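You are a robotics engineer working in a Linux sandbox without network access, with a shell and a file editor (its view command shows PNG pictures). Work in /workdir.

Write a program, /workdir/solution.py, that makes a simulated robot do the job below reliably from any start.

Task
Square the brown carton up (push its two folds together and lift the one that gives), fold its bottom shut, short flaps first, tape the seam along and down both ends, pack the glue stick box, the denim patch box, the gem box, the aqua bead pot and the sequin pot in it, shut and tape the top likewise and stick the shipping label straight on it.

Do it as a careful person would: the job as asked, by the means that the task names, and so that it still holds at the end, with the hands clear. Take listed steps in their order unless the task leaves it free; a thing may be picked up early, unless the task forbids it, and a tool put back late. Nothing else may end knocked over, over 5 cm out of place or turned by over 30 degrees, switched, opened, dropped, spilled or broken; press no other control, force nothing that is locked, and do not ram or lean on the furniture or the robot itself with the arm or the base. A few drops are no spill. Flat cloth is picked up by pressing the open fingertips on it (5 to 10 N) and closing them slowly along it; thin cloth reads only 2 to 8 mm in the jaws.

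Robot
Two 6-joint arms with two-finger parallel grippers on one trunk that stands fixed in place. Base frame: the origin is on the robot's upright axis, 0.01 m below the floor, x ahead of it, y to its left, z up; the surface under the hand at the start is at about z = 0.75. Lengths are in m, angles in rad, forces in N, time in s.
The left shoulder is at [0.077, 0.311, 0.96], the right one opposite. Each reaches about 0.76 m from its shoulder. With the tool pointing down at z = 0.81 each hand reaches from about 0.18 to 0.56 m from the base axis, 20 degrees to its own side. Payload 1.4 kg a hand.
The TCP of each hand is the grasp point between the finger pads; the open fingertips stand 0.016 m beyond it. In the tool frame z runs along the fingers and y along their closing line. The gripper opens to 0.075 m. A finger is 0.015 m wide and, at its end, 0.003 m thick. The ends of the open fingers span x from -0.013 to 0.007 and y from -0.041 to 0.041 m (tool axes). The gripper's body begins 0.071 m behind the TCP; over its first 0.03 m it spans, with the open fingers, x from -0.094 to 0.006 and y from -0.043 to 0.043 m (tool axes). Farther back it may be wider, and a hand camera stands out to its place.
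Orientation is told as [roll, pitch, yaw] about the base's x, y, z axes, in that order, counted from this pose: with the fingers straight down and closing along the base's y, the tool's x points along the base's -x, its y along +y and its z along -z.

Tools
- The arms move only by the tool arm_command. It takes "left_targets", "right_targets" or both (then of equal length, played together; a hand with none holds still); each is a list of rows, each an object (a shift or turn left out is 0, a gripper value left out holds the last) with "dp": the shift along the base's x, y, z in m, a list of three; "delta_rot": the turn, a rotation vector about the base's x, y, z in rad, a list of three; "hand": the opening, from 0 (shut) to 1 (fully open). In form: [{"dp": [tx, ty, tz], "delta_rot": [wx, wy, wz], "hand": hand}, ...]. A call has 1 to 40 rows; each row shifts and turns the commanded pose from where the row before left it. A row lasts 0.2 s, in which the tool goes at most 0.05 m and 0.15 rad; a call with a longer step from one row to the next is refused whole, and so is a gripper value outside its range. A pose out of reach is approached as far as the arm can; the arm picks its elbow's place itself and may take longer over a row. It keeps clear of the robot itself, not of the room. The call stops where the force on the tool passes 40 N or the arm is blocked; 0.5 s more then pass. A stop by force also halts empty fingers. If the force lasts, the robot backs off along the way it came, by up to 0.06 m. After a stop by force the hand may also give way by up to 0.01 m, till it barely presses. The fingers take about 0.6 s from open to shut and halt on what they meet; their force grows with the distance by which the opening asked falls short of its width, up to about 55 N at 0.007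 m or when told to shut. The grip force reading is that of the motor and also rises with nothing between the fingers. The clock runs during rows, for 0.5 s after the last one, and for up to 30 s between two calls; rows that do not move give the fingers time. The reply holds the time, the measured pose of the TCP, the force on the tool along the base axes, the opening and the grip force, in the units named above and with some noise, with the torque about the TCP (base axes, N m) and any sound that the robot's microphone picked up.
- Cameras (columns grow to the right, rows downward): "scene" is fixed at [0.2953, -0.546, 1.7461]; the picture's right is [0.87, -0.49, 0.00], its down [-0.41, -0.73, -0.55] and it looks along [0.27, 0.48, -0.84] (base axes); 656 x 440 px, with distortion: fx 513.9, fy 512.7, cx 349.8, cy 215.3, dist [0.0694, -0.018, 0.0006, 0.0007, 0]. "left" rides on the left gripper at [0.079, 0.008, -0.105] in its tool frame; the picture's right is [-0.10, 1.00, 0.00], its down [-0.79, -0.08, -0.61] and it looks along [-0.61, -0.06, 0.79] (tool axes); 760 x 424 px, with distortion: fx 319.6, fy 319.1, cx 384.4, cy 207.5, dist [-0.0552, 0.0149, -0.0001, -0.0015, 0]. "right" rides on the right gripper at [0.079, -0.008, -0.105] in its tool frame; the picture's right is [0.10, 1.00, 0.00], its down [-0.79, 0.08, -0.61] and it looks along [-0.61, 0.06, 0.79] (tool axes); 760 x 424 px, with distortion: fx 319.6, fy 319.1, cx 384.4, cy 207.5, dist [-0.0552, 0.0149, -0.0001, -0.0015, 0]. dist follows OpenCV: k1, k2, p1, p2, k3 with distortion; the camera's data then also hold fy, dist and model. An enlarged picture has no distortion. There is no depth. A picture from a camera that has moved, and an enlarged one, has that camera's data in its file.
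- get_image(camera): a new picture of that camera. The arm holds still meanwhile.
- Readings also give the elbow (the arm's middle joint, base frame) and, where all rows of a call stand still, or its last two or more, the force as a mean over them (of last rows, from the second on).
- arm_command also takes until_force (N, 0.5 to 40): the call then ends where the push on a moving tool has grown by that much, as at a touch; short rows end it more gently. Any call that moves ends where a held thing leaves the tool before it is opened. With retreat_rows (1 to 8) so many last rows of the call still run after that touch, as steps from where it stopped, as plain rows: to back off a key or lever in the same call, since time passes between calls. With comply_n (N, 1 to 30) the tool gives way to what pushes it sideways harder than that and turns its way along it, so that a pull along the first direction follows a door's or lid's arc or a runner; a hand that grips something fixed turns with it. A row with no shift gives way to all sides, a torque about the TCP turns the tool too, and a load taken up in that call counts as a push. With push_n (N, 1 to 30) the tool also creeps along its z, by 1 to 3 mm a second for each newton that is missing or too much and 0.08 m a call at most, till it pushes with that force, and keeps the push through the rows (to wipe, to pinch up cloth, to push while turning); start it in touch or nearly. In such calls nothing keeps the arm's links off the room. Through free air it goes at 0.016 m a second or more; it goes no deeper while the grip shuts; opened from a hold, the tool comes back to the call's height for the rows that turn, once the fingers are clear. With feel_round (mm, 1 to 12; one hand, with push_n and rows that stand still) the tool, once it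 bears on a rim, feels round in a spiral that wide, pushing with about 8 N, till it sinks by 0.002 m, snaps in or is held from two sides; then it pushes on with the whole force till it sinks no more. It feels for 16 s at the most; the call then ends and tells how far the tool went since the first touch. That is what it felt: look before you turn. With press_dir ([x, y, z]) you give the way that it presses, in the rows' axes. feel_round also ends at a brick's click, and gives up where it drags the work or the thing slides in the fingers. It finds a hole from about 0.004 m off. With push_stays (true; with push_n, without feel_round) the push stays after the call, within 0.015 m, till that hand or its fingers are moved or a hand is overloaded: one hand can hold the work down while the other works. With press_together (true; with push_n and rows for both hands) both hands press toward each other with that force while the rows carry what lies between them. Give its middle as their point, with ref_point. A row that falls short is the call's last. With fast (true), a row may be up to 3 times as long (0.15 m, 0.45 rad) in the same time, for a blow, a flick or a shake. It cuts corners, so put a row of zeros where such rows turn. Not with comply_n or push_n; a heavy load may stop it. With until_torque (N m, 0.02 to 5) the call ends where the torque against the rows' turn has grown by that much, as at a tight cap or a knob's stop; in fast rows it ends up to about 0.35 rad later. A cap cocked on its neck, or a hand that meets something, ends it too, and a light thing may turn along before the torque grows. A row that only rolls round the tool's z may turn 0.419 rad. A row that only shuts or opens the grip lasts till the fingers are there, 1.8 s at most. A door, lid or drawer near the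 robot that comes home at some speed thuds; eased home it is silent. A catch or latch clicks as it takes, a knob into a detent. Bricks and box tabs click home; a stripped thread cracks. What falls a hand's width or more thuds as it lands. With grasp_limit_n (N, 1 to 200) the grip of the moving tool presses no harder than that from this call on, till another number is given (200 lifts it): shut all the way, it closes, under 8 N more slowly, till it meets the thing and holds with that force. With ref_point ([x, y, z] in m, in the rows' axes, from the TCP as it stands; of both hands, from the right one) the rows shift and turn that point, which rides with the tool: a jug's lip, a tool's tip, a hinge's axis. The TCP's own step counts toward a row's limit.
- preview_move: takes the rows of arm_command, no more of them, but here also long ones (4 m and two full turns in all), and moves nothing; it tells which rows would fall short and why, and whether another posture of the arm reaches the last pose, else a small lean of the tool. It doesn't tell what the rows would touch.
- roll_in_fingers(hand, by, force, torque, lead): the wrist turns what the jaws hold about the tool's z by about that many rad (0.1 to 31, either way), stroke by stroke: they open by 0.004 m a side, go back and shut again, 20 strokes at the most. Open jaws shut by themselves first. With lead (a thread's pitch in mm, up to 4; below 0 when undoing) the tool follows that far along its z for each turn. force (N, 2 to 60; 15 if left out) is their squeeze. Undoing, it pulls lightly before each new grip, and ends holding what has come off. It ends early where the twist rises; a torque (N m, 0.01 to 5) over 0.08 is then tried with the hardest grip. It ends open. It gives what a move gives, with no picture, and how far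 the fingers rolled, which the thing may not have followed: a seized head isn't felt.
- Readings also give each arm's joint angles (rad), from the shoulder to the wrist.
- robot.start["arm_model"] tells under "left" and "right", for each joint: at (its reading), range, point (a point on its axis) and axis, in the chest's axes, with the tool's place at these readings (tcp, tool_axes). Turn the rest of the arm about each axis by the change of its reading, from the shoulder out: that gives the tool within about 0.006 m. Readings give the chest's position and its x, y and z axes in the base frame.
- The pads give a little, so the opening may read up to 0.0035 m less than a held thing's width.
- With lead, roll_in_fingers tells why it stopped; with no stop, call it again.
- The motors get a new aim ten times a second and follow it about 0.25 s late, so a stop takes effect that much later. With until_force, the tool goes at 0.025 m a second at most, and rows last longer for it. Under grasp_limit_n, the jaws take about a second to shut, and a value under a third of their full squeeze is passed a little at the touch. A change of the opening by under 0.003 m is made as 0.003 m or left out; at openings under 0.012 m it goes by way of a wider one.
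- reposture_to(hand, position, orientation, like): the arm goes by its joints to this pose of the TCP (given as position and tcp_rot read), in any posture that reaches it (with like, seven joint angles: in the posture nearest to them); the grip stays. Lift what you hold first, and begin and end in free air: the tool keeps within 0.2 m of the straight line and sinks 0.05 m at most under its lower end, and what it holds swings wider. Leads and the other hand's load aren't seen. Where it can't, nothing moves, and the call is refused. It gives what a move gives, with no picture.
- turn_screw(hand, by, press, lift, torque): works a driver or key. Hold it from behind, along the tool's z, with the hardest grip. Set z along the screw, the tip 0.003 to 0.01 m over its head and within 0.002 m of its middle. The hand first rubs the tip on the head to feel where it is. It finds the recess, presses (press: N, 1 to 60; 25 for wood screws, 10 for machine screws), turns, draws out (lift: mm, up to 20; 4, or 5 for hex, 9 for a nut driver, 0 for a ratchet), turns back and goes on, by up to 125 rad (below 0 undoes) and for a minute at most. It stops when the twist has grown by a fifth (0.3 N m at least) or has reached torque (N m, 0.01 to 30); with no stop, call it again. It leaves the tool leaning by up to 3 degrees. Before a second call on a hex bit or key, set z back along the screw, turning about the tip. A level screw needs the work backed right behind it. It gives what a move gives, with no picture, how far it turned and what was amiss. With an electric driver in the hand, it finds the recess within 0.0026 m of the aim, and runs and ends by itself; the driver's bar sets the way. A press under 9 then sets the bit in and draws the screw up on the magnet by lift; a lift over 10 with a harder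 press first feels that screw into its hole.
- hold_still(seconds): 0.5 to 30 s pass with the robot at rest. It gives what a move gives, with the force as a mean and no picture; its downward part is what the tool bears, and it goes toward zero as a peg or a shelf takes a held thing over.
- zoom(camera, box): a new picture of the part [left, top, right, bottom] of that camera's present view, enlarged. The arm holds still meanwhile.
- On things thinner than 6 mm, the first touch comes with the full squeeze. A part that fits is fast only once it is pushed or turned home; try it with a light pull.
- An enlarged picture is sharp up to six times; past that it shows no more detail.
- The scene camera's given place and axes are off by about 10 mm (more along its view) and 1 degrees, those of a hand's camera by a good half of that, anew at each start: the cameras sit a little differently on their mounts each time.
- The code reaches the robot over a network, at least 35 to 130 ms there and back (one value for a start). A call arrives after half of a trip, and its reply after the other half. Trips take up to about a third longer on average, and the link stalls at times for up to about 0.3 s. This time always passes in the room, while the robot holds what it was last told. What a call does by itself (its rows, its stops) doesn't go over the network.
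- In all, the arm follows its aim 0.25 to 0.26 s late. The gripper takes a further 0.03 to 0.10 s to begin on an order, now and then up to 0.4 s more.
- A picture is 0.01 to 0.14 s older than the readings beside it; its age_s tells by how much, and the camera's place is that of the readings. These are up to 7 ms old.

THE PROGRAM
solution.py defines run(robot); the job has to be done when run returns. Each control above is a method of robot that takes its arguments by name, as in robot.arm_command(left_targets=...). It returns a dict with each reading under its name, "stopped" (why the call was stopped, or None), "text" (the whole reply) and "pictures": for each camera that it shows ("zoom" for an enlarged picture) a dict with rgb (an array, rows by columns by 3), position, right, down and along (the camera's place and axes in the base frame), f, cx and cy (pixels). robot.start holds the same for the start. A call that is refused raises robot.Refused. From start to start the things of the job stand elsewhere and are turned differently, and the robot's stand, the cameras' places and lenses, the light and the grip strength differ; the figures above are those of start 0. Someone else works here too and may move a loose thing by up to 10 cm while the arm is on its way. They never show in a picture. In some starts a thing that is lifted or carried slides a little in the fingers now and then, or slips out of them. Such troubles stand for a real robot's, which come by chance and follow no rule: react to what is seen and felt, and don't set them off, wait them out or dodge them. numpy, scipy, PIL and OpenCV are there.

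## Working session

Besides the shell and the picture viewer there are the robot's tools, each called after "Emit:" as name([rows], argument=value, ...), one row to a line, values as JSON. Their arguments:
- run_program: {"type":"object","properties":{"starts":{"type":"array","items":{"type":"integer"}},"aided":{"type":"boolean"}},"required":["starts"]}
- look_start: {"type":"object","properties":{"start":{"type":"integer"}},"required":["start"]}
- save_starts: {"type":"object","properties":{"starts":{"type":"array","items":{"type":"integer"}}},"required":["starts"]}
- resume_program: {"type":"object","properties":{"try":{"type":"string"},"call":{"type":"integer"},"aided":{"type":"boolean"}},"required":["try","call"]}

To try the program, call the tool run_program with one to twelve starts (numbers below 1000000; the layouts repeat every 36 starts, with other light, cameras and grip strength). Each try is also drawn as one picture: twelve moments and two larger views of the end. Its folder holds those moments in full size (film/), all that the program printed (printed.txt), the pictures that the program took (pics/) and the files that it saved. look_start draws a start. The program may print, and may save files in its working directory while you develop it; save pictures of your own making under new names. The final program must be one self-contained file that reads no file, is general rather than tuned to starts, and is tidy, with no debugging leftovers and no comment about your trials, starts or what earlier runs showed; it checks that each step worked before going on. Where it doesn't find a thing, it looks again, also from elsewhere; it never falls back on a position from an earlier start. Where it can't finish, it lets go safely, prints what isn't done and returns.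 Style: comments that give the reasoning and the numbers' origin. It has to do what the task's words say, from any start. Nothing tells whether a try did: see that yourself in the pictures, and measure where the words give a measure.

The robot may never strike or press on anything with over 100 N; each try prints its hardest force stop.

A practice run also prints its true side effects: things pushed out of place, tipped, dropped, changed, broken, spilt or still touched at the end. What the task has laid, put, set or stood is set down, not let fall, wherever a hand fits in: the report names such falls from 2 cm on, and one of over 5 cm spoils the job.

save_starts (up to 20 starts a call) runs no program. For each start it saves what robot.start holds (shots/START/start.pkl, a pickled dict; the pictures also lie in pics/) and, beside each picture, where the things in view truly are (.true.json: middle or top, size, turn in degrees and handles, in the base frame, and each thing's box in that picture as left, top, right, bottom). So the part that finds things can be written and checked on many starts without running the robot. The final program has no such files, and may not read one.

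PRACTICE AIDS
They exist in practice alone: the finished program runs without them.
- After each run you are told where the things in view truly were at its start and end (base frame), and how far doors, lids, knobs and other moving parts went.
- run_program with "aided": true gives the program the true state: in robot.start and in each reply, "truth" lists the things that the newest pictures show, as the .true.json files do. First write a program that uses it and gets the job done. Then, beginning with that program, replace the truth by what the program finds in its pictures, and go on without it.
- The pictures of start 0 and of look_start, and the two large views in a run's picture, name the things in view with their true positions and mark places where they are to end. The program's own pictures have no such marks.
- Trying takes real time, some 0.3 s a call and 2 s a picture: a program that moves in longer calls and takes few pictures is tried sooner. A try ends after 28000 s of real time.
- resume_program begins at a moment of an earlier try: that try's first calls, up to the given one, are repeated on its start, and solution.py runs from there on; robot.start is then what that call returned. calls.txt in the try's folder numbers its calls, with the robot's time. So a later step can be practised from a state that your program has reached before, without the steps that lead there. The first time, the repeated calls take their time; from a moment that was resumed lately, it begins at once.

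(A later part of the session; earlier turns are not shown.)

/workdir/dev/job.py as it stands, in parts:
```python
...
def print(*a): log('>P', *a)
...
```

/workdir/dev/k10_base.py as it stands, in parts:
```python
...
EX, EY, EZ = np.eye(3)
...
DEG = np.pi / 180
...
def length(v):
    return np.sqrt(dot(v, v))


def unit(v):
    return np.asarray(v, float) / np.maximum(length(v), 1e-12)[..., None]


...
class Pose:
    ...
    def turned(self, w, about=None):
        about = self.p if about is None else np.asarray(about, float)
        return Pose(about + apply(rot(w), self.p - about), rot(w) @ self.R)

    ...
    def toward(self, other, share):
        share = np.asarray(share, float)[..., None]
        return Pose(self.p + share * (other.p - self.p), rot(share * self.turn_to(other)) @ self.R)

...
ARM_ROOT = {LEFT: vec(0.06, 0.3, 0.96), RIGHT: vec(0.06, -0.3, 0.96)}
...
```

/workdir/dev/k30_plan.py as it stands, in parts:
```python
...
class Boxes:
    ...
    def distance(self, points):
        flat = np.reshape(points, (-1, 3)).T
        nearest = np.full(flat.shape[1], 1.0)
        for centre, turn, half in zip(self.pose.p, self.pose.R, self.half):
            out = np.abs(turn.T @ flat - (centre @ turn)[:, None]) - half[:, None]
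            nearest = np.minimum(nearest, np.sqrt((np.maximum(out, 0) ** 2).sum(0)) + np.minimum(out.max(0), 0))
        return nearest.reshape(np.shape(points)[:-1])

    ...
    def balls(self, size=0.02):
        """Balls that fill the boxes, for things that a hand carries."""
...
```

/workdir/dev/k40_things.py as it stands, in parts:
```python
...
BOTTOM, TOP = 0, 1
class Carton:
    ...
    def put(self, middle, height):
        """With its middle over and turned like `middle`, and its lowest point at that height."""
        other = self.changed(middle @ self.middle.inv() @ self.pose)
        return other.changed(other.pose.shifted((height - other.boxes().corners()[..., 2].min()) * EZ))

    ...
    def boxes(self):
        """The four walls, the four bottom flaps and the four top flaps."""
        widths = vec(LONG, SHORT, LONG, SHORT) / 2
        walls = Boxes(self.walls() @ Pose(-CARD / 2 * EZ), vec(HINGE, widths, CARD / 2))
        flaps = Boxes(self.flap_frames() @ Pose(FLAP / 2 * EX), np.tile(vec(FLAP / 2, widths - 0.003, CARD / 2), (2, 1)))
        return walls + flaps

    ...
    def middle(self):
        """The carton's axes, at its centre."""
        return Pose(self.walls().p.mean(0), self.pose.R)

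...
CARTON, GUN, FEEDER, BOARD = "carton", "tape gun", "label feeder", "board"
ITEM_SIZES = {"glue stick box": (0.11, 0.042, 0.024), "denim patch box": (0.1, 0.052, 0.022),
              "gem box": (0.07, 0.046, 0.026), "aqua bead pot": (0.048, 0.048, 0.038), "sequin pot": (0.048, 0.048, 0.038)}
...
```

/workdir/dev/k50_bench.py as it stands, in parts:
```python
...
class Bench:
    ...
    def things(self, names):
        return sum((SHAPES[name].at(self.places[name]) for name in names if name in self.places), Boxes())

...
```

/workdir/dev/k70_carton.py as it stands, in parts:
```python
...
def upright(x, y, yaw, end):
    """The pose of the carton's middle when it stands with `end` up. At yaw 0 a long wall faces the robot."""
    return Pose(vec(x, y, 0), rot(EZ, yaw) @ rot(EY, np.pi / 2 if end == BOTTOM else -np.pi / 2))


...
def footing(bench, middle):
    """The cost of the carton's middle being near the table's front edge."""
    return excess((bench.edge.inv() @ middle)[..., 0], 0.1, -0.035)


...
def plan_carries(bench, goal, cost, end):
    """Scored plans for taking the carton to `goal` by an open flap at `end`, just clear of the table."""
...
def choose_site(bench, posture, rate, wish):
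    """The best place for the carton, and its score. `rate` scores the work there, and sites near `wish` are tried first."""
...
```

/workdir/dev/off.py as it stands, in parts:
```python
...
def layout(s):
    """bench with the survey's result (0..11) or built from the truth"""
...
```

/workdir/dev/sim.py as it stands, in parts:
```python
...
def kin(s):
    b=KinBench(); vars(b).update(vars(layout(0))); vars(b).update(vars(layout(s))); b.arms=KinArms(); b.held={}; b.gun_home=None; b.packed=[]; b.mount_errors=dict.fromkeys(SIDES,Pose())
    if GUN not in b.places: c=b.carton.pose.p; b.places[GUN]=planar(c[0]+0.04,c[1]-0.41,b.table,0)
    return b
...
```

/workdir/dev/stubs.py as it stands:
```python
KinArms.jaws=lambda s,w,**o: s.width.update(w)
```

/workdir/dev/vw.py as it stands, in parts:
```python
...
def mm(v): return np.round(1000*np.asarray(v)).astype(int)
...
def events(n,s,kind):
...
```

```bash
cd /workdir; W=200 dev/P 65 0 97 105 | grep -v repo | head -8; W=200 dev/P 65 28 108 120 | grep -v repo| head -11;  W=200 dev/P 65 7 98 109 | head -12
```

```text
#97 | L[.43 .075 .802] e[-1 0 -2] r[0 0 0] F[0 1 1] w.0 | R[.559 -.354 .809] e[0 0 3] r[0 0 -1] F[6 0 -2] w.0
#98 | R[.561 -.354 .809] e[1 0 3] r[0 0 -1] F[14 0 0] w.0
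#99 | L[.427 .076 .757] e[-4 1 2] r[1 0 0] F[0 2 7] w.0 | R[.557 -.355 .758] e[-3 -1 2] r[0 1 -1] F[3 0 6] w.0
#100 | L[.427 .076 .757] e[-8 15 2] r[2 2 0] F[-10 14 12] w.0 | R[.554 -.334 .757] e[-1 7 2] r[0 0 0] F[9 -4 -2] w.0 C[.475, -.053, .752] y-73 t0 W=2.0
#101 | L[.426 .075 .755] e[-8 13 0] r[2 2 0] F[-11 27 6] w.0 | R[.557 -.336 .758] e[1 5 3] r[-1 0 1] F[10 -22 4] w.0 C[.475, -.052, .751] y-73 t0 W=2.0
#102 | L[.426 .075 .755] e[-9 13 0] r[3 2 0] F[-10 27 6] w.0 | R[.557 -.336 .757] e[2 5 2] r[-1 0 1] F[-5 -22 4] w.0
#103 | L[.427 .074 .756] e[-7 12 1] r[2 2 0] F[-8 24 4] w.0 | R[.554 -.328 .801] e[-1 9 13] r[0 0 0] F[4 -21 0] w.0 C[.475, -.053, .751] y-73 t0 W=17.0
#104 | L[.429 .071 .756] e[-5 10 2] r[1 1 0] F[1 8 9] w.0 | R[.542 -.318 .831] e[-7 2 -1] r[1 2 0] F[6 -8 -2] w.0 C[.473, -.054, .752] y-74 t0 W=27.6
#108 | L[.492 .166 .807] e[-1 -1 1] r[0 0 0] F[1 0 -4] w.0 | R[.492 -.281 .807] e[5 -1 1] r[0 -1 0] F[-2 0 -3] w.0
#109 | L[.492 .167 .76 ] e[-2 0 4] r[0 1 0] F[-2 1 7] w.0 | R[.486 -.281 .759] e[-2 -1 2] r[0 0 0] F[2 0 6] w.0
#110 | L[.492 .165 .76 ] e[-2 12 4] r[0 1 1] F[-7 10 10] w.0 | R[.487 -.262 .759] e[-1 4 2] r[0 0 0] F[-9 -4 5] w.0 C[.494, .031, .75] y-91 t0 W=2.0
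#111 | L[.49 .167 .758] e[-4 14 3] r[1 1 1] F[-8 29 13] w.0 | R[.49 -.264 .76 ] e[2 2 3] r[-1 0 1] F[-12 -24 2] w.0 C[.495, .033, .75] y-91 t0 W=2.6
#112 | L[.49 .167 .758] e[-4 14 3] r[1 1 1] F[-8 32 13] w.0 | R[.492 -.264 .762] e[4 2 5] r[-1 -1 0] F[-4 -25 3] w.0 C[.496, .033, .75] y-91 t0 W=2.9
#113 | L[.49 .166 .759] e[-3 12 3] r[1 1 1] F[-7 26 12] w.0 | R[.492 -.256 .801] e[4 7 11] r[0 -1 1] F[-1 -22 -1] w.0 C[.496, .032, .75] y-91 t0 W=16.5
#114 | L[.492 .163 .759] e[-1 10 4] r[0 1 1] F[-5 10 8] w.0 | R[.498 -.239 .84 ] e[9 5 7] r[1 -2 0] F[-2 -6 -3] w.0 C[.497, .032, .75] y-90 t0 W=3.2
#115 | L[.492 .162 .76 ] e[-1 9 4] r[0 1 1] F[1 6 5] w.0 | R[.492 -.206 .881] e[3 7 6] r[1 -1 0] F[-2 -4 -4] w.0 C[.495, .031, .75] y-91 t0 W=48.6
#116 | L[.49 .159 .759] e[-3 12 -7] r[1 1 0] F[0 4 -6] w.0 | R[.493 -.189 .897] e[4 -3 2] r[-1 -1 0] F[-11 -7 -1] w.0 C[.493, .028, .75] y-91 t0 W=57.6
#117 | L[.495 .146 .758] e[2 20 -6] r[3 1 3] F[0 6 6] w.0 | R[.491 -.177 .912] e[1 -4 1] r[-1 0 0] F[-12 -7 -1] w.0 C[.496, .011, .751] y-92 t0 W=68.7
#118 | L[.504 .131 .754] e[11 31 -6] r[3 0 4] F[0 7 4] w.0 | R[.492 -.162 .919] e[2 -6 3] r[-1 -1 0] F[-11 -8 -2] w.0 C[.501, -.007, .751] y-94 t0 W=8.1
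#99 | L[.277 .124 .768] e[-1 1 0] r[0 0 0] F[1 0 3] w.0 | R[.646 -.102 .761] e[-2 0 -4] r[0 0 0] F[0 1 4] w.0
#100 | R[.65 -.101 .764] e[1 1 -1] r[0 0 0] F[-18 -7 2] w.0
#101 | L[.277 .124 .752] e[-1 0 0] r[0 0 0] F[2 0 4] w.0 | R[.648 -.102 .749] e[0 0 -1] r[0 0 0] F[-16 -6 3] w.0 C[.408, .055, .74] y-30 t1 W=2.0
#102 | L[.288 .122 .751] e[-5 7 -2] r[2 1 0] F[-13 9 4] w.0 | R[.631 -.08 .755] e[-3 13 4] r[1 0 1] F[15 5 -1] w.0 C[.415, .052, .741] y-30 t1 W=2.0
#103 | L[.297 .115 .752] e[20 -21 0] r[-4 -4 0] F[3 -4 -3] w.0 | R[.531 -.147 .757] e[2 31 6] r[4 -1 5] F[7 5 -2] w.0 C[.415, .035, .742] y-37 t1 W=2.0
#104 | L[.32 .134 .753] e[-3 -20 0] r[-5 1 0] F[-10 4 3] w.0 | R[.446 -.204 .748] e[-4 27 -3] r[4 1 5] F[5 3 -5] w.0 C[.428, .046, .74] y-41 t1 W=2.0
#105 | L[.372 .169 .753] e[-49 6 0] r[1 11 1] F[-16 7 4] w.0 | R[.415 -.218 .752] e[3 27 2] r[4 -1 5] F[4 3 -6] w.0 C[.463, .071, .739] y-49 t0 W=2.0
#106 | L[.412 .181 .762] e[-9 2 -1] r[1 2 0] F[9 -5 -3] w.0 | R[.409 -.26 .759] e[-3 1 -2] r[0 1 0] F[4 3 -5] w.0 C[.482, .081, .739] y-53 t0 W=2.0
#107 | L[.419 .18 .8 ] e[-2 1 -2] r[0 1 0] F[0 -1 -5] w.0 | R[.411 -.261 .799] e[-1 0 -1] r[0 0 0] F[-2 1 -6] w.0
#108 | L[.327 .113 .96 ] e[-1 0 -2] r[1 1 0] F[7 -3 1] w74.9
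#109 | R[.299 -.199 .945] e[-1 1 -3] r[0 0 0] F[6 1 2] w74.9
```

```bash
cd /workdir; dev/X 65 1 2 3; W=220 dev/P 65 1 155 172 | grep -v repo | head -14
```

```text
> STEP 2 #89 t=152
> #109 C (.394,-.037,-8) upNone c2 0,-0,0,0 0,-0,0,0 | moved d[-6 3 0] r1 c0 f0@0 
> #138 C (.395,-.028,-11) upNone c84 0,-0,0,0 2,-0,0,0 | moved d[3 6 -1] r2 c-6 f-13@2 
> STEP 3 #138 t=282
> #154 C (.310,-.064,2) upNone c85 1,-0,2,-1 0,0,0,0 | moved d[-86 -32 0] r12 c2 f11@0 BAD 
> #154 has_moved carton
>P While folding the short bottom flaps: the left hand was stopped on its way: out of reach.
> #176 C (.311,-.103,1) upNone c56 1,-0,1,-1 0,0,0,0 | moved d[1 -40 -14] r0 c-29 f-0@2 BAD 
> slide the carton 18.0
> #191 C (.313,-.075,8) upNone c24 1,-0,1,-1 0,0,0,0 | moved d[2 28 -35] r6 c-32 f-0@2 
> #191 has_moved carton
> slide the carton 11.6
> #217 C (.324,-.072,9) upNone c9 1,-0,1,-1 0,-0,0,0 | moved d[-136 -32 -32] r12 c-17 f7@5 
> slide the carton 63.3
>P While folding the short bottom flaps: there is no way to slide the carton.
> #228 C (.324,-.072,9) upNone c9 1,-0,1,-1 2,-5,1,0 | moved d[2 -2 -1] r0 c-1 f4@2 
> #252 C (.366,-.061,23) upNone c2 1,0,0,-1 0,-5,0,0 | moved d[-34 -41 -14] r19 c-5 f-7@0 
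> #277 C (.362,-.066,26) upNone c6 1,0,0,-1 0,-5,-0,0 | moved d[-38 -46 0] r16 c7 f-7@3 
> #303 C (.363,-.066,26) upNone c2 1,0,0,-1 0,-5,0,0 | moved d[-37 -46 -14] r16 c-5 f-4@1 
> #331 C (.363,-.065,25) upNone c2 1,0,0,-1 0,6,-0,0 | moved d[-37 -45 0] r17 c1 f-4@1 the left hand was stopped on its way: out of reach
>P While folding the short bottom flaps: the carton can't be brought to where the hands reach it.
> GAVE UP 3
#155 | R[.268 -.46 1.019] e[-2 0 -1] r[0 1 0] F[4 -4 4] w74.8
#156 | L[.166 -.083 .896] e[20 -49 -18] r[-13 28 4] F[0 -2 5] w39.9 I[.259, -.057, .827] y-88 W=56.2 !! left: row 21 (row 21: the arm would meet the robot's body; short by .012 m and .122 rad)
#158 | L[.167 -.084 .898] e[21 -49 -16] r[-13 27 4] F[0 -2 2] w39.9 !! left: row 1 (row 1: the arm would meet the robot's body; short by .006 m and .052 rad)
>P While folding the short bottom flaps: the left hand was stopped on its way: out of reach.
#160 | L[.168 -.083 .902] e[1 0 0] r[0 0 0] F[0 0 0] w39.9
#162 | R[.27 -.461 1.019] e[0 -1 -1] r[0 0 0] F[5 -3 4] w74.8
#164 | L[.169 -.086 .901] e[28 -26 -50] r[0 0 0] F[1 -4 -4] w39.9 !! left: row 1 (row 1: the arm would meet the robot's body; short by .011 m and .0 rad)
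#165 | L[.264 .465 1.022] e[-6 5 2] r[0 1 1] F[5 4 5] w39.9
#166 | R[.27 -.461 1.019] e[0 -1 -1] r[0 0 0] F[1 -3 -1] w74.8
#167 | L[.221 .116 1.041] e[-2 3 3] r[1 0 0] F[5 -1 4] w74.8
#168 | R[.217 -.219 1.037] e[1 -1 -1] r[0 0 2] F[4 -1 4] w74.8
#172 | L[.164 -.038 1.056] e[-4 1 2] r[0 0 -1] F[-2 7 -6] w74.8
```

```bash
cd /workdir; dev/X 65 22 3 4; W=230 dev/P 65 22 222 246 | grep -v repo | sed -E 's/ r\[[-0-9 ]*\]//g' | head -24
```

```text
> STEP 3 #121 t=250
> #135 C (.453,-.063,65) up0 c81 0,0,0,-0 -3,0,-1,3 | moved d[-7 -3 1] r0 c3 f-3@1 
> #150 C (.465,-.051,41) up0 c75 0,-0,0,0 -3,0,-1,1 | moved d[5 9 1] r6 c-6 f2@2 
> #167 C (.468,-.051,44) up0 c84 0,22,-2,0 -3,0,1,3 | moved d[2 -1 1] r2 c-2 f-8@1 
> #183 C (.463,-.050,45) up0 c85 -1,22,-2,22 1,0,-0,3 | moved d[-8 1 1] r0 c-1 f-8@3 
> #193 C (.457,-.069,41) up0 c84 -1,22,-1,22 1,0,2,3 | moved d[-9 -18 1] r4 c0 f4@4 
> #193 has_moved carton
> #213 C (.440,-.052,40) up0 c88 -2,71,-2,87 1,0,2,3 | moved d[-22 16 1] r1 c-2 f-14@1 
> STEP 4 #213 t=467
>P While folding the long bottom flaps: the fingertip slid off its place on a long flap.
> #252 C (.514,.029,50) up0 c88 10,71,-1,90 2,0,1,3 | moved d[71 80 1] r9 c0 f-26@0 
> #266 C (.455,-.065,35) up0 c88 10,71,-1,88 -3,0,1,3 | moved d[-5 -5 1] r0 c1 f-7@3 
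>P While folding the long bottom flaps: the fingertip slid off its place on a long flap.
> #306 C (.550,.010,43) up0 c88 10,71,-0,88 2,0,1,3 | moved d[92 74 1] r8 c0 f-26@0 
> #320 C (.461,-.061,37) up0 c88 10,71,-0,88 -3,0,1,1 | moved d[1 -1 1] r2 c-0 f-7@3 
>P While folding the long bottom flaps: the fingertip slid off its place on a long flap.
> GAVE UP 4
#222 | L[.457 .011 .982] e[1 1 16] F[5 1 13] w12.2 I[.435, -.063, .924] y132 fb=16 lb=102 rb=72 W=87.5
#223 | R[.456 -.13 .969] e[2 -1 0] F[-4 -2 -4] w.0 I[.431, -.068, .924] y131 bt=5 fb=16 lb=102 rb=72 W=87.5
- shut a long flap .1
- right margin .21 z[.69 .67 -.27] cam[-.65 .74 .15] -> z[.46 .47 -.75] cam[-.59 .8 .13]
#224 | R[.344 -.134 .973] e[0 0 -5] F[0 2 4] w.0 I[.432, -.067, .924] y131 bt=5 fb=17 lb=102 rb=74 W=87.5
#225 | L[.46 .014 .986] e[5 5 19] F[3 2 8] w11.5 | R[.349 -.117 .962] e[-16 -2 -24] F[-12 -8 -3] w.0 I[.442, -.058, .926] y133 bt=-4 fb=18 lb=102 rb=74 W=87.5
#226 | R[.359 -.117 .968] e[-6 -2 -17] F[-12 -7 -3] w.0 I[.448, -.051, .927] y134 bt=-6 fb=18 lb=102 rb=74 W=87.5
#227 | R[.366 -.116 .98 ] e[1 0 -5] F[-5 -6 -4] w.0 I[.454, -.045, .928] y136 bt=-5 fb=18 lb=102 rb=75 W=87.5
#228 | L[.467 .028 .989] e[12 18 23] F[7 9 8] w11.5 | R[.369 -.116 .975] e[-3 -6 -10] F[-15 -12 -4] w.0 I[.454, -.044, .928] y136 bt=-5 fb=18 lb=102 rb=75 W=87.5
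#229 | R[.369 -.115 .973] e[-3 -4 -13] F[-11 -13 -4] w.0 I[.455, -.043, .928] y136 bt=-6 fb=19 lb=102 rb=75 W=87.5
#230 | R[.37 -.115 .972] e[-2 -5 -13] F[-10 -11 -8] w.0 I[.455, -.043, .927] y136 bt=-5 fb=19 lb=102 rb=75 W=87.5
#231 | L[.469 .034 .988] e[13 24 22] F[11 10 8] w1.6 | R[.374 -.111 .97 ] e[-4 -6 -15] F[-20 -15 -2] w.0 I[.458, -.038, .927] y137 bt=-6 fb=20 lb=102 rb=76 W=87.5
#232 | R[.374 -.111 .968] e[-4 -6 -17] F[-17 -14 -4] w.0 I[.458, -.038, .927] y138 bt=-6 fb=20 lb=102 rb=76 W=87.5
#233 | R[.375 -.111 .967] e[-3 -6 -17] F[-20 -14 -7] w.0 I[.459, -.037, .927] y138 bt=-6 fb=21 lb=102 rb=76 W=87.5
>P While folding the long bottom flaps: the fingertip slid off its place on a long flap.
#234 | L[.479 .045 .999] e[24 35 32] F[1 7 2] w7.2 I[.478, -.021, .934] y140 fb=21 lb=102 rb=77 W=87.6
#236 | R[.392 -.087 1.034] e[15 18 50] F[6 2 1] w.0 I[.48, -.02, .934] y140 fb=23 lb=102 rb=78 W=87.5
#238 | L[.48 .043 1. ] e[2 2 2] F[1 -1 1] w39.6 I[.479, -.02, .934] y140 fb=10 lb=95 rb=71 W=87.7
#239 | L[.48 .044 1.055] e[2 3 -3] F[-8 10 -6] w39.6 I[.521, .028, .918] y140 fb=10 rb=71 W=87.7
#240 | L[.271 .459 1.019] e[1 -1 -1] F[5 3 4] w39.6
#241 | R[.268 -.459 1.019] e[-2 1 -1] F[5 -4 4] w.0 I[.521, .028, .918] y140 rb=71 W=87.7
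#242 | L[.339 .111 1.081] e[2 -2 -3] F[-1 4 -5] w74.6 I[.521, .028, .918] y140 fb=10 rb=71 W=87.7
#243 | R[.331 -.212 1.089] e[0 -1 -2] F[1 -3 -4] w74.9
```

```bash
cd /workdir; Q(){ W=230 dev/P "$@" | grep -v repo | sed -E 's/ r\[[-0-9 ]*\]//g; s/ w\.0//g; s/ W=[0-9.]*$//'; }; Q 65 22 219 221;  Q 65 22 198 205; dev/X 65 28 3; Q 65 28 292 303
```

```text
#219 | R[.452 -.132 .921] e[-5 1 -3] F[0 1 5] I[.447, -.053, .918] y131 lb=101 rb=71
#220 | L[.485 .036 .972] e[0 1 -6] F[14 -6 5] w4.1 I[.447, -.053, .918] y131 lb=102 rb=71
#221 | L[.486 .035 .973] e[1 0 -5] F[10 -5 3] w2.9 I[.448, -.053, .918] y131 lb=102 rb=71
#199 | L[.388 .015 .981] e[1 -2 6] F[-5 6 0] | R[.524 -.142 .985] e[2 -3 -1] F[15 4 6] C[.532, -.016, .874] y131 lb=23 rb=28
#200 | L[.398 .002 .973] e[0 -3 6] F[-8 8 2] | R[.514 -.129 .98 ] e[3 -1 2] F[11 0 4] C[.532, -.015, .874] y131 lb=40 rb=43
#201 | L[.408 -.008 .96 ] e[2 -3 5] F[-7 8 4] | R[.506 -.119 .967] e[3 0 3] F[14 2 8] C[.532, -.015, .874] y131 lb=56 rb=59
#202 | L[.416 -.014 .945] e[4 -2 5] F[-6 6 5] | R[.498 -.114 .948] e[1 -1 0] F[10 2 6] C[.532, -.014, .874] y130 lb=75 rb=75
#203 | L[.416 -.014 .917] e[1 0 -6] F[-4 4 2] | R[.496 -.112 .923] e[1 -2 -7] F[9 3 4] C[.532, -.013, .874] y130 lb=96 rb=102
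#204 | L[.414 -.012 .905] e[-1 2 -2] F[-6 5 5] | R[.497 -.114 .909] e[1 -3 -2] F[0 2 6] C[.532, -.013, .874] y130 lb=109 rb=115
#205 | L[.413 -.011 .902] e[3 -2 12] F[-5 4 9] | R[.505 -.124 .886] e[3 -8 -8] F[-1 3 7] C[.532, -.013, .874] y130 lb=136 rb=118
> STEP 3 #200 t=396
> #209 C (.438,-.067,10) upNone c87 -4,0,0,0 -7,-2,0,0 | moved d[1 -1 -6] r1 c-1 f-4@2 
> #209 has_moved carton
> carry the carton 3.2
> #223 C (.467,-.060,67) up0 c86 0,0,1,0 2,-3,3,0 | moved d[7 0 1] r2 c-2 f12@4 
> #238 C (.466,-.046,44) up0 c78 0,0,1,0 1,0,0,0 | moved d[6 14 1] r9 c-8 f11@4 
> #255 C (.462,-.045,46) up0 c87 0,22,-1,0 1,0,1,0 | moved d[-12 -2 1] r2 c1 f11@4 
> #271 C (.464,-.049,45) up0 c87 -2,22,-1,22 0,0,3,0 | moved d[0 -2 1] r1 c1 f10@4 
> fold the short flaps 3.2
> #281 C (.464,-.049,45) up0 c87 -2,22,-1,22 0,-3,3,0 | moved d[-8 -3 1] r4 c4 f10@4 
> #281 has_moved carton
> #291 C (.446,-.067,37) up0 c88 -1,22,-1,22 1,-3,3,0 | moved d[-24 -20 1] r11 c3 f11@4 
> #291 has_moved carton
> #313 C (.398,-.101,75) up0 c90 -1,11,-1,53 1,0,5,1 | moved d[-52 -32 0] r38 c-0 f-74@1 BAD 
>P While folding the short bottom flaps: a short flap sprang back.
> #324 C (.398,-.101,75) up0 c90 -1,11,-1,53 1,0,5,1 | moved d[0 0 0] r0 c-0 f0@0 
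> #339 C (.447,-.064,40) up0 c86 -1,11,-1,53 1,0,7,1 | moved d[-13 -4 0] r5 c-4 f2@1 
> #355 C (.445,-.062,39) up0 c87 -1,23,-1,53 0,0,5,1 | moved d[-4 5 1] r0 c1 f-7@1 
> #380 C (.510,.101,-250) up0 c87 -1,22,-1,70 1,0,7,1 | moved d[65 166 0] r71 c-3 f-64@1 BAD 
>P While folding the short bottom flaps: a short flap sprang back.
> #391 C (.510,.101,-250) up0 c87 -1,22,-1,70 1,0,7,1 | moved d[0 0 0] r0 c-0 f0@0 
> #405 C (.465,-.054,35) up0 c87 -1,22,-1,70 1,0,7,1 | moved d[5 6 0] r0 c1 f1@2 
> #425 C (.461,-.047,34) up0 c88 -1,79,-1,97 -0,0,7,1 | moved d[-5 10 0] r1 c-2 f12@3 
#292 | L[.367 .039 .997] e[0 0 -2] F[-7 3 -3]
#293 | R[.523 -.18 1.005] e[0 -1 6] F[-12 2 -2] w2.1 C[.398, -.172, .884] y-40 lb=22 rb=19
#294 | L[.374 .019 .994] e[-9 0 -2] F[-8 7 -4] | R[.53 -.168 1.009] e[21 -8 14] F[11 -3 3] w8.3 C[.407, -.179, .884] y-29 lb=24 rb=14
#295 | L[.38 .005 .985] e[-13 0 -3] F[-10 7 -3] | R[.531 -.158 1.008] e[32 -11 22] F[11 -6 8] w6.9 C[.414, -.176, .884] y-26 lb=38 rb=17
#296 | L[.391 -.004 .974] e[-11 2 -2] F[-11 9 1] | R[.528 -.15 1.006] e[38 -13 33] F[9 -6 11] w7.3 C[.415, -.174, .884] y-24 lb=54 rb=22
#297 | L[.4 -.01 .956] e[-9 5 -4] F[-10 10 0] | R[.526 -.14 1.003] e[40 -10 46] F[6 -6 13] w7.9 C[.418, -.172, .884] y-22 t91 lb=77 rb=27
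#298 | L[.402 -.012 .945] e[-9 6 3] F[-9 8 4] | R[.528 -.131 1. ] e[45 -4 62] F[2 -4 17] w8.3 C[.426, -.172, .884] y-18 t91 lb=88 rb=32
#299 | L[.408 -.015 .944] e[-3 3 20] F[-9 9 8] | R[.53 -.13 .993] e[46 -3 74] F[-5 -2 23] w8.6 C[.433, -.173, .884] y-18 t91 lb=89 rb=34
#300 | L[.408 -.016 .942] e[0 -2 35] F[-5 4 13] | R[.53 -.13 .993] e[42 3 91] F[-10 0 26] w8.6 C[.433, -.173, .884] y-18 t91 rb=34
#303 | L[.375 .012 .996] e[-8 -7 -1] F[4 -7 4] | R[.532 -.153 1.011] e[23 7 17] F[-9 4 -3] w4.6 C[.392, -.171, .884] y-22 bb=-8 lb=79
```

```bash
cd /workdir; cat > dev/Q <<'EOF'
#!/bin/bash
W=${W:-230} /workdir/dev/P "$@" | grep -v repo | sed -E 's/ r\[[-0-9 ]*\]//g; s/ w\.0//g; s/ W=[0-9.]*$//; s/\| seen.*//'
EOF
chmod +x dev/Q; dev/X 65 28 8; dev/Q 65 28 806 819;  dev/X 65 7 8; dev/X 65 16 8; dev/X 65 2 8
```

```text
> STEP 8 #772 t=1579
> #786 C (.448,-.110,28) up1 c88 90,90,90,90 -1,-25,7,-21 | moved d[-12 10 0] r0 c0 f2@7 
> #804 C (.361,-.192,81) up1 c88 90,90,90,90 -1,-18,7,-21 | moved d[-91 -80 0] r53 c-0 f6@5 
> #804 has_moved carton
> #826 C (.361,-.180,71) up1 c88 90,90,90,90 -1,-7,6,-8 | moved d[0 13 0] r10 c-2 f-93@7 
>P While folding the short top flaps: a short flap sprang back.
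> #837 C (.361,-.180,71) up1 c88 90,90,90,90 -1,-7,6,-8 | moved d[-1 3 0] r0 c-1 f13@7 
> #851 C (.451,-.123,27) up1 c88 90,90,90,90 -1,-7,6,-8 | moved d[-9 -3 0] r1 c-1 f12@7 
> #873 C (.450,-.112,16) up1 c88 90,90,90,90 -1,-7,6,-7 | moved d[-1 13 0] r11 c-2 f-92@5 
>P While folding the short top flaps: a short flap sprang back.
> #884 C (.450,-.112,16) up1 c88 90,90,90,90 -1,-7,6,-7 | moved d[-1 -1 0] r0 c0 f1@5 
> #898 C (.454,-.125,27) up1 c88 90,90,90,90 1,-7,6,-7 | moved d[-6 -5 0] r1 c0 f-1@5 
> #920 C (.449,-.114,16) up1 c88 90,90,90,90 1,-7,6,-7 | moved d[-6 13 0] r11 c-2 f-92@5 
>P While folding the short top flaps: a short flap sprang back.
> GAVE UP 8
#806 | L[.186 -.157 .901] e[-2 4 4] F[0 0 4] C[.369, -.11, .8] y-9 bt=7 lt=-21 rt=-18 W=87.9 !! left: row 18 (row 18: the arm would meet the robot's body; short by .005 m and .14 rad)
#808 | L[.187 -.16 .895] e[-1 1 -3] F[0 -1 4]
#812 | L[.209 -.162 .905] e[0 2 -6] F[-2 7 -3] | R[.509 -.213 .916] e[6 2 -1] F[15 2 2] C[.369, -.11, .8] y-9 bt=7 lt=-21 rt=-9
#813 | L[.228 -.166 .909] e[-6 2 -7] F[-7 12 -1] | R[.489 -.21 .918] e[12 1 -2] F[16 1 2] C[.364, -.11, .8] y-9 bt=7
#814 | L[.227 -.175 .902] e[-32 -4 -7] F[-13 12 4] | R[.492 -.207 .92 ] e[39 0 6] F[18 -1 4] C[.361, -.112, .8] y-7 bt=7
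#815 | L[.228 -.187 .883] e[-52 -13 -10] F[-17 10 7] | R[.496 -.203 .923] e[64 0 25] F[16 -3 6] C[.36, -.112, .8] y-5 bt=7
#816 | L[.228 -.194 .863] e[-65 -18 -8] F[-15 3 12] | R[.496 -.203 .923] e[77 -1 49] F[11 -3 13] C[.36, -.112, .8] y-4 bt=7
#817 | L[.24 -.205 .864] e[-55 -28 20] F[-11 5 20] | R[.517 -.193 .915] e[100 9 67] F[6 -2 20] C[.366, -.112, .8] y-1 bt=7
#818 | L[.24 -.208 .868] e[-47 -32 48] F[-11 6 27] | R[.549 -.19 .909] e[123 13 86] F[2 1 18] C[.366, -.112, .8] y0 bt=7 lt=-3 rt=-15
> STEP 8 #658 t=1323
> #667 C (.453,-.004,51) up1 c90 90,90,90,90 1,-22,1,-25 | moved d[-3 1 0] r0 c0 f-2@5 
> #667 has_moved carton
> #686 C (.465,-.085,6) up1 c90 90,90,90,90 1,-22,1,-15 | moved d[25 55 0] r15 c-0 f10@7 
> carry the carton 3.4
> #701 C (.434,-.132,-37) up1 c90 90,90,90,90 1,-21,1,-15 | moved d[-6 8 0] r2 c-0 f-5@6 
> carry the carton 6.3
> #715 C (.440,-.143,-10) up1 c90 90,90,90,90 1,-18,1,-15 | moved d[0 -3 0] r1 c1 f3@6 
> carry the carton 8.2
> #730 C (.428,-.138,19) up1 c90 90,90,90,90 1,-18,1,-16 | moved d[-12 2 0] r2 c1 f-3@6 
> #744 C (.341,-.193,61) up1 c90 90,90,90,90 1,-23,1,-16 | moved d[-90 -53 0] r42 c1 f-5@5 the left hand was stopped on its way: out of reach
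> #744 has_moved carton
> #760 C (.328,-.190,56) up1 c90 90,90,90,90 1,-30,1,-22 | moved d[-12 3 0] r5 c-0 f-7@5 
> #760 has_moved carton
> #784 C (.350,-.081,-255) up1 c90 90,90,90,90 1,-34,1,-20 | moved d[17 109 0] r49 c-0 f-119@5 
>P While folding the short top flaps: a short flap sprang back.
> #795 C (.350,-.082,-255) up1 c90 90,90,90,90 1,-34,1,-20 | moved d[-3 1 0] r1 c1 f2@4 
> #810 C (.433,-.144,-9) up1 c90 90,90,90,90 -0,-34,1,-20 | moved d[-7 -4 0] r0 c2 f3@5 
> carry the carton 3.3
> #824 C (.437,-.141,-9) up1 c90 90,90,90,90 -0,-34,1,-20 | moved d[-3 -1 0] r0 c0 f-8@4 
> carry the carton 6.3
> #838 C (.437,-.141,-9) up1 c90 90,90,90,90 -0,-34,1,-22 | moved d[-3 -1 0] r0 c0 f-6@4 
> carry the carton 8.2
> #852 C (.435,-.134,20) up1 c90 90,90,90,90 -0,-32,1,-22 | moved d[-5 6 0] r1 c0 f-5@4 
> #872 C (.433,-.132,20) up1 c90 90,90,90,90 -0,82,1,86 | moved d[-4 2 0] r0 c-0 f-3@5 
> STEP 8 #532 t=1097
> #541 C (.417,-.005,20) up1 c90 90,90,90,90 1,-25,1,-25 | moved d[-2 0 0] r0 c0 f-3@4 
> #541 has_moved carton
> #550 C (.417,-.004,20) up1 c90 90,90,90,90 1,-25,1,-25 | moved d[-2 -1 0] r0 c0 f-2@4 
> #550 has_moved carton
> #562 C (.408,-.159,50) up1 c90 90,90,90,90 1,-25,1,-25 | moved d[-12 1 0] r1 c0 f-2@4 
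> carry the carton 3.3
> #578 C (.420,-.159,52) up1 c90 90,90,90,90 1,-24,1,-25 | moved d[0 1 0] r1 c2 f3@7 
> carry the carton 6.3
> #593 C (.418,-.160,51) up1 c90 90,90,90,90 1,-24,1,-25 | moved d[-2 0 0] r0 c0 f-1@4 
> carry the carton 8.2
> #607 C (.424,-.147,23) up1 c90 90,90,90,90 1,-21,1,-25 | moved d[4 13 0] r2 c-0 f-2@4 
> #627 C (.424,-.147,23) up1 c90 90,90,90,90 1,86,1,82 | moved d[-3 1 0] r0 c-0 f-3@7 
> STEP 8 #572 t=1165
> #586 C (.452,-.091,28) up1 c91 90,90,90,90 1,-23,1,-25 | moved d[-8 9 0] r0 c0 f2@5 
> #604 C (.400,-.136,57) up1 c91 90,90,90,90 1,-23,1,-25 | moved d[-53 -44 0] r30 c-0 f-1@6 
> #604 has_moved carton
> #617 C (.409,-.151,51) up1 c91 90,90,90,90 1,-18,1,-28 | moved d[9 -14 0] r6 c0 f4@5 
> #617 has_moved carton
> #634 C (.396,-.141,49) up1 c91 90,90,90,90 1,76,1,80 | moved d[-14 12 0] r2 c1 f-9@5 
```

```bash
cd /workdir; sed -n '/^def bench_at/,/^def /p' dev/vw.py | head -8; cat > /tmp/t3.py <<'EOF'
__name__='x'; exec(open('/workdir/dev/sim.py').read())
for s,n in ((16,593),(7,715)):
  for e,load in events(65,s,'carton'):
    if e['n']!=n: continue
    b0,V=load(); b=kin(s); a=b.arms; vars(b).update(vars(b0)); b.arms=a; OUT=[]
    site,score=choose_site(b,upright(0,0,0,TOP),rate_closing,taping_wish); c=b.carton
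    print(s,mm(site.p),score,mm(b.places[FEEDER].p))
    for turn in (0,np.pi):
        goal=site.turned(turn*EZ)
        st=[c.put(c.middle.toward(goal,x),b.table+0.016) for x in np.linspace(0,1,5)]+[c.put(goal,b.table)]
        print([int(mm((b.clutter + b.things(b.places)).distance(x.boxes().balls()[:,:3]).min())) for x in st],[round(p[0],1) for p in plan_carries(b,goal,0,TOP)],footing(b,goal.p))
EOF
python3 /tmp/t3.py
```

```text
def bench_at(n,s,call=None):
    S=pickle.load(open(rundir(n,s)+'/states.pkl','rb')); b=bench0(); vars(b).update(unplain(S[max(k for k in S if call is None or k<=call)])); return b
def run_views(n,s,sel=None):
16 [ 420 -160    0] 1.5237957603662617 [ 627 -261  736]
[21, 3, 36, 47, 4, 4] [40.0, np.float64(8.3)] 0.0
[21, 11, 5, 3, 4, 4] [np.float64(8.2), np.float64(8.2)] 0.0
7 [ 440 -140    0] 1.6596510519905032 [ 635 -251  731]
[36, 23, 13, 6, 3, 4] [np.float64(8.2), np.float64(8.2)] 0.0
[36, 34, 3, 14, 3, 4] [40.0, np.float64(8.4)] 0.0
```

```bash
cd /workdir; dev/X 65 0 6 7 | cut -c1-120; dev/Q 65 0 606 632 | grep -E 'L\[|^>|!!' | cut -c1-170 | head -24
```

```text
> STEP 6 #400 t=815
> #410 C (.452,-.055,41) up0 c91 90,90,90,90 -5,-0,0,-0 | moved d[-3 -2 1] r1 c-0 f0@0 
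> #410 has_moved carton
> #420 C (.452,-.055,41) up0 c91 90,90,90,90 -5,-0,0,-0 | moved d[-5 -2 1] r0 c-0 f0@0 
> #420 has_moved carton
> #439 C (.456,-.075,21) upNone c91 90,90,90,90 1,-0,0,-0 | moved d[6 9 0] r4 c-0 f7@4 
> STEP 7 #439 t=916
> #454 C (.399,-.029,64) up1 c91 90,90,90,90 -1,-0,1,-0 | moved d[-1 11 1] r1 c0 f7@6 
> #473 C (.395,-.031,62) up1 c91 90,90,90,90 -1,-26,1,-25 | moved d[-8 -2 1] r2 c-0 f3@4 
> #479 has_moved gem box
> #504 C (.395,-.031,62) up1 c91 90,90,90,90 -1,-26,1,-25 | moved d[-3 -1 1] r0 c-0 f-2@7 
> #508 has_moved denim patch box
> #532 C (.397,-.029,63) up1 c91 90,90,90,90 -0,-26,1,-25 | moved d[-3 2 1] r0 c-1 f-3@7 
> #536 locate aqua bead pot False [-1 -10 -1] 0
> #539 has_moved aqua bead pot
> #543 locate aqua bead pot False [2 3 -1] 0
> #546 has_moved aqua bead pot
> #570 C (.397,-.028,63) up1 c91 90,90,90,90 -0,-26,1,-25 | moved d[-5 0 1] r0 c-1 f-3@7 
> #574 has_moved glue stick box
> #598 C (.396,-.028,63) up1 c91 90,90,90,90 -0,-26,1,-25 | moved d[-5 0 1] r1 c-1 f-3@7 
> #602 locate sequin pot False [0 -10 -1] 0
> #605 has_moved sequin pot
>P While packing: the jaws missed the sequin pot.
> #628 C (.396,-.028,63) up1 c91 90,90,90,90 -0,-26,1,-25 | moved d[-5 0 1] r0 c-1 f-2@7 
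>P While packing: the jaws missed the sequin pot.
> #649 C (.396,-.028,63) up1 c91 90,90,90,90 -0,-26,1,-25 | moved d[-4 0 1] r0 c-0 f-2@7 
> #653 locate sequin pot False [208 319 747] 0
> #656 locate sequin pot False [208 319 747] 0
> #659 locate sequin pot False [208 319 747] 0
> #666 locate sequin pot False [208 319 747] 0
>P While packing: the sequin pot can't be seen.
> GAVE UP 7
#607 | L[.641 .25 .825] e[-3 -3 -2] F[0 -1 3] w75.0 C[.442, .045, .802] y-27 rt=-26
#610 | L[.641 .251 .803] e[-3 -2 -4] F[-1 1 3] w75.0
#611 | L[.641 .249 .802] e[-3 -4 -5] F[-8 0 0] w75.0
#612 | L[.644 .253 .805] e[0 0 -3] F[-7 0 -3] w75.0
#613 | L[.647 .255 .808] e[3 2 1] F[10 -2 -3] w75.0
#614 | L[.649 .254 .818] e[5 1 10] F[17 -3 -2] w75.0
#615 | L[.642 .255 .777] e[-2 2 0] F[-2 0 4] w75.0
#616 | L[.643 .255 .775] e[-1 2 -2] F[1 -1 3] w53.3
>P While packing: the jaws missed the sequin pot.
#617 | L[.643 .255 .775] e[-1 2 -2] F[3 -1 3] w53.3
#621 | L[.629 .263 .808] e[-5 1 -25] F[0 -1 0] w22.4 !! stopped in row 5 (left hand): the held thing left the tool; the commanded pose is now the measured one
#622 | L[.268 .46 1.02 ] e[-2 0 0] F[5 2 3] C[.442, .045, .802] y-27 lt=-25
#624 | L[.32 .143 1.011] e[0 2 0] F[-7 2 -3] w74.6 C[.442, .045, .802] y-27 lt=-25
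> #628 C (.396,-.028,63) up1 c91 90,90,90,90 -0,-26,1,-25 | moved d[-5 0 1] r0 c-1 f-2@7 
#630 | L[.643 .255 .826] e[-1 3 -2] F[-14 1 1] w74.6 C[.442, .045, .802] y-27 rt=-26
```

```bash
cd /workdir; G='pack the|margin' dev/X 65 0 7 | grep -A1 'pack the' | grep -v '^--' | cut -c1-110 | tail -12; dev/Q 65 0 630 645 | grep -E 'L\[|^>|!!' | cut -c1-170 | head -12; for s in 12 2 7 0 28 16 31; do grep -E "^#.*L\[.* w(4[0-9]|5[0-9])\.[0-9]" runs/065_start$s/log.txt | awk '{for(i=1;i<=NF;i++) if($i~/^w[45]/) printf "%s ",substr($i,2,2)}' | tr ' ' '\n' | uniq | tr '\n' ' '; echo; done; ls runs/065_start0/pics | grep png | grep -E '^(60[0-9]|63[0-9])' | tr '\n' ' '; sed -n '/^def crop/,/^def ortho/p;/^def save/,/^def /p' dev/vw.py | head -24
```

```text
- pack the glue stick box 1.1
- left margin .37 z[. . -1.] cam[.02 -1. . ] -> z[-.1 -.2 -.97] cam[-.9 .45 . ]
- pack the glue stick box 1.1
- left margin .36 z[. . -1.] cam[.04 -1. . ] -> z[-.1 -.2 -.97] cam[-.9 .45 . ]
- pack the sequin pot 2.9
- left margin .31 z[.35 .06 -.94] cam[-.28 -.94 -.17] -> z[.18 -.03 -.98] cam[-.88 .45 -.17]
- pack the sequin pot 2.9
- left margin .31 z[.3 -.18 -.94] cam[.06 .98 -.17] -> z[.18 -.03 -.98] cam[-.88 .45 -.17]
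- pack the sequin pot 2.9
- left margin .32 z[.3 -.18 -.94] cam[.07 .98 -.17] -> z[.18 -.03 -.98] cam[-.87 .46 -.17]
- pack the sequin pot 2.9
- left margin .35 z[.3 -.18 -.94] cam[.09 .98 -.17] -> z[.18 -.03 -.98] cam[-.87 .46 -.17]
#630 | L[.643 .255 .826] e[-1 3 -2] F[-14 1 1] w74.6 C[.442, .045, .802] y-27 rt=-26
#633 | L[.64 .256 .802] e[-3 4 -5] F[1 -1 4] w74.6
#634 | L[.642 .256 .803] e[-1 4 -5] F[-8 1 0] w74.6
#635 | L[.644 .252 .806] e[1 0 -1] F[-12 3 -2] w74.6
#636 | L[.644 .252 .779] e[1 -1 1] F[0 0 4] w74.6
#637 | L[.642 .252 .772] e[-1 -1 -5] F[0 1 3] w54.1
>P While packing: the jaws missed the sequin pot.
#638 | L[.642 .252 .772] e[-1 -1 -5] F[3 1 3] w54.1
#642 | L[.621 .263 .82 ] e[-3 3 -7] F[16 -3 -1] w5.7
#643 | L[.269 .461 1.018] e[-1 1 -2] F[5 4 4] w5.7 C[.442, .045, .802] y-27 lt=-25
#645 | L[.317 .143 1.009] e[-2 1 -2] F[-8 3 -4] w74.7 C[.442, .045, .802] y-27 lt=-25 !! heard: thud
49 40 51 40 45 54 41 50 45 55 45 55 51 40 50 41 40 51 54 53 54 51 46 
49 40 51 40 41 50 45 54 50 59 47 46 56 49 48 46 56 40 51 54 53 54 49 46 
50 40 49 40 46 55 45 54 41 50 51 46 56 42 40 49 
49 40 50 40 45 54 50 59 46 56 41 50 53 54 50 
49 40 50 40 45 56 45 54 51 45 56 44 43 50 
49 40 49 40 41 50 46 56 51 46 56 45 54 42 40 49 53 49 46 
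50 40 50 40 46 55 41 50 44 54 50 59 46 56 40 50 54 51 46 
631_left.png def crop(im,px,w=120,h=90,k=2):
    u,t=np.int32(px); u=np.clip(u,w//2,im.shape[1]-w//2); t=np.clip(t,h//2,im.shape[0]-h//2)
    return cv2.resize(im[t-h//2:t+h//2,u-w//2:u+w//2],None,fx=k,fy=k,interpolation=cv2.INTER_NEAREST)
def trace(n,s,a,z):
    "yields call number, true carton (in my frame), true-ish hand poses"
    H=hist(n,s); b=bench_at(n,s,a); c=b.carton.changed(b.carton.pose.shifted(-b.off))
    for h in H:
        if not a<=h['n']<=z or 'left_position' not in h: continue
        JOINT_ZERO.update(h['offset']); ROOT_SHIFT.update(h['root'])
        A=object.__new__(Arms); A.reply=h; A.sent={k:Pose(*v) for k,v in h['sent'].items()}
        T={t['name']:t for t in h.get('truth') or []}
        if sum(k.startswith('brown carton') for k in T)>=4: c=true_carton(TR(T,b.table),c)
        yield h,c.changed(c.pose.shifted(b.off)),{k:A.pose(k) for k in SIDES}
def mm(v): return np.round(1000*np.asarray(v)).astype(int)
class StillArms:
    def __init__(s,v): s.v=v
    def pose(s,k): return tool_pose(k,s.v.joints[k])
def events(n,s,kind):
    "yields event, bench at that time, its coloured views"
    E=pickle.load(open(rundir(n,s)+'/events.pkl','rb')); L=pickle.load(open(rundir(n,s)+'/views.pkl','rb'))
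    for e in E:
        if e['kind']!=kind: continue
        def load(e=e):
            ns={x['n'] for x in L[e['views'][0]:e['views'][1]]}; V=run_views(n,s,lambda x:x['n'] in ns)
```

```bash
cd /workdir; cat > /tmp/t3.py <<'EOF'
__name__='x'; exec(open('/workdir/dev/sim.py').read())
for s in range(36):
    b=layout(s); o=[]
    for n in ITEM_SIZES:
        p=b.places[n]; d=(p.p-ARM_ROOT[LEFT])*(1,1,0)
        if length(d)>0.53: o.append(f"{n[:4]}{length(d):.2f}"+('' if 'pot' in n else f"/{np.arccos(abs(unit(d)@p.R[:,0]))/DEG:.0f}"))
    if o: print(s,*o,end=' | ')
EOF
python3 /tmp/t3.py; echo; for s in 2 0 28 31; do G='pack the|margin' dev/X 65 $s 7 | grep -A1 'pack the' | grep -v '^--' | paste - - | sed -E 's/- pack the (....).* ([0-9.]+)\s+- left margin [0-9.]+ (z\[[^]]*\] cam\[[^]]*\]).*/\1 \2 \3/' | tac | awk '!s[$1]++' | grep -v '\-1\.\] cam' | tr '\n' ';'; echo; done
```

```text
0 aqua0.60 sequ0.58 | 2 aqua0.56 sequ0.58 | 3 glue0.58/84 | 4 glue0.63/75 deni0.55/73 | 5 glue0.54/83 | 6 glue0.56/79 | 9 gem 0.54/86 aqua0.62 sequ0.62 | 14 gem 0.54/82 aqua0.62 sequ0.61 | 18 glue0.56/87 | 19 glue0.58/89 | 21 glue0.55/73 | 23 glue0.66/74 deni0.59/71 | 24 aqua0.57 sequ0.57 | 25 glue0.53/85 | 28 glue0.56/83 | 29 glue0.65/86 deni0.58/85 | 32 glue0.60/87 | 33 glue0.63/86 deni0.55/86 | 34 glue0.56/86 | 
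sequ 1.9 z[.28 .17 -.94] cam[-.29 -.92 -.25];aqua 1.6 z[.63 -.11 -.77] cam[-.75 .13 -.64];deni 1.1 z[.02 .26 -.97] cam[.08 .96 .26];gem  .6 z[.04 .42 -.91] cam[-.08 -.9 -.42];glue .3 z[-.01 -.09 -1. ] cam[-.09 -.99 .09];
sequ 2.9 z[.3 -.18 -.94] cam[.09 .98 -.17];aqua 1.0 z[.63 -.11 -.77] cam[-.75 .14 -.64];deni .7 z[. -.09 -1. ] cam[.05 -.99 .09];gem  .7 z[.02 -.5 -.87] cam[-.03 .87 -.5 ];
glue 2.0 z[.22 -.05 -.97] cam[.15 -.98 .09];aqua 1.6 z[.6 .22 -.77] cam[-.72 -.26 -.64];deni 1.0 z[.04 -.26 -.97] cam[.16 -.95 .26];gem  .8 z[.09 -.49 -.87] cam[-.15 .85 -.5 ];sequ .5 z[.25 .08 -.97] cam[-.92 -.3 -.26];
aqua 1.2 z[.6 .22 -.77] cam[-.72 -.26 -.64];deni .6 z[-.17 .01 -.98] cam[-.98 .04 .17];gem  .5 z[.57 -.02 -.82] cam[-.82 .03 -.57];glue .2 z[-.09 . -1. ] cam[-1. .02 .09];sequ .3 z[.2 -.17 -.97] cam[-.74 .62 -.26];
```

```bash
cd /workdir; dev/X 65 2 9 11 | sed 's/90,90,90,90//g' | cut -c1-110; dev/X 65 12 10 11 | sed 's/90,90,90,90//g'; dev/X 65 7 10 11 | sed 's/90,90,90,90//g' | head -12; for s in 16 31 0 28 12 2 7; do dev/X 65 $s 5 | grep -E 'gun roller| C ' | sed -E 's/.*moved//; s/.*gun roller//' | tr '\n' ' '; dev/X 65 $s 10 | grep ' C ' | tail -1 | sed -E 's/.*moved/ TOP/'; echo; done | grep .
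```

```text
> STEP 9 #634 t=1309
> #649 C (.454,-.099,29) up1 c91  2,75,1,80 | moved d[-6 1 0] r1 c0 f-9@5 
> #731 C (.465,-.089,35) up1 c91  53,88,53,88 | moved d[10 11 0] r7 c-0 f4@5 
> STEP 10 #731 t=1481
> #752 C (.459,-.099,33) up1 c91  53,88,53,88 | moved d[-1 1 0] r5 c0 f4@5 
> #772 C (.461,-.099,33) up1 c91  53,88,51,88 | moved d[1 1 0] r5 c-0 f4@7 
> #793 C (.460,-.100,34) up1 c90  53,88,51,88 | moved d[0 0 0] r6 c-0 f9@7 
> #814 C (.461,-.099,33) up1 c91  53,88,49,88 | moved d[1 1 0] r5 c-0 f11@5 
>P While taping the top: the carton can't be brought to where the hands reach it.
> #825 C (.461,-.099,33) up1 c91  53,88,49,88 | moved d[0 1 0] r1 c-0 f13@5 
> #846 C (.461,-.096,32) up1 c91  53,88,46,88 | moved d[1 4 0] r4 c0 f12@5 BAD 
> #867 C (.469,-.105,31) up1 c90  53,88,42,87 | moved d[9 -5 0] r3 c-0 f-4@6 
> #888 C (.469,-.098,29) up1 c91  53,88,42,87 | moved d[9 2 0] r1 c-0 f-1@6 
> #892 has_moved tape gun
> #908 gun roller [1 0 -3] handle err [-2 -2 -5]
> #953 C (.469,-.098,29) up1 c91   | moved d[1 1 0] r0 c0 f-0@1 
> STEP 11 #958 t=1876
> #979 C (.487,-.068,33) up1 c91   | moved d[-13 -8 0] r2 c1 f-0@1 
> #1051 C (.455,-.033,38) up1 c91   | moved d[-32 36 0] r5 c0 f-0@1 
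> STEP 10 #689 t=1492
> #693 has_moved tape gun
> #714 gun roller [3 2 -12] handle err [6 3 -5]
> #758 C (.450,-.030,44) up1 c91   | moved d[-2 2 0] r1 c0 f-0@3 
> STEP 11 #763 t=1639
> press the label on 5.0
> #831 C (.424,-.018,48) up1 c91   | moved d[-29 14 0] r3 c0 f-0@3 
> STEP 10 #951 t=1926
> #955 has_moved tape gun
> #976 gun roller [3 0 -5] handle err [6 3 -3]
> #1020 C (.428,-.130,24) up1 c90   | moved d[-2 3 0] r0 c-1 f-0@3 
> STEP 11 #1025 t=2077
> #1044 C (.488,-.062,45) up1 c90   | moved d[-12 -2 0] r3 c-2 f-0@3 
> stick the label on 15.4
>P While sticking the label on: the left hand was stopped on its way: out of reach.
> #1082 C (.505,-.046,54) up1 c90   | moved d[16 16 0] r9 c-0 f0@4 
> #1103 C (.529,-.002,43) up1 c90   | moved d[-11 -2 0] r1 c1 f-0@3 
> #1116 locate label feeder False [89 62 -2] -142
> #1119 locate label feeder False [150 38 -2] 131
 [2 1 -5] handle err [3 1 -6]  d[-1 -1 1] r1 c0 f0@5   TOP d[-2 -1 0] r0 c-0 f-0@3 
 [2 -1 -2] handle err [5 1 -6]  d[-2 2 1] r0 c1 f-3@4   TOP d[-1 0 0] r1 c-0 f-0@3 
 [1 0 -10] handle err [8 2 -4]  d[-5 0 1] r0 c1 f7@4  
 [2 2 -6] handle err [1 -2 -2]  d[0 4 0] r0 c1 f1@3  
 [2 2 -8] handle err [6 2 -5]  d[-3 1 1] r0 c0 f-1@7   TOP d[-2 2 0] r1 c0 f-0@3 
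 [3 0 -2] handle err [-1 -1 -5]  d[0 3 1] r0 c1 f0@2   TOP d[1 1 0] r0 c0 f-0@1 
 [5 2 -2] handle err [6 2 -6]  d[-2 2 1] r0 c1 f4@4   TOP d[-2 3 0] r0 c-1 f-0@3 
```

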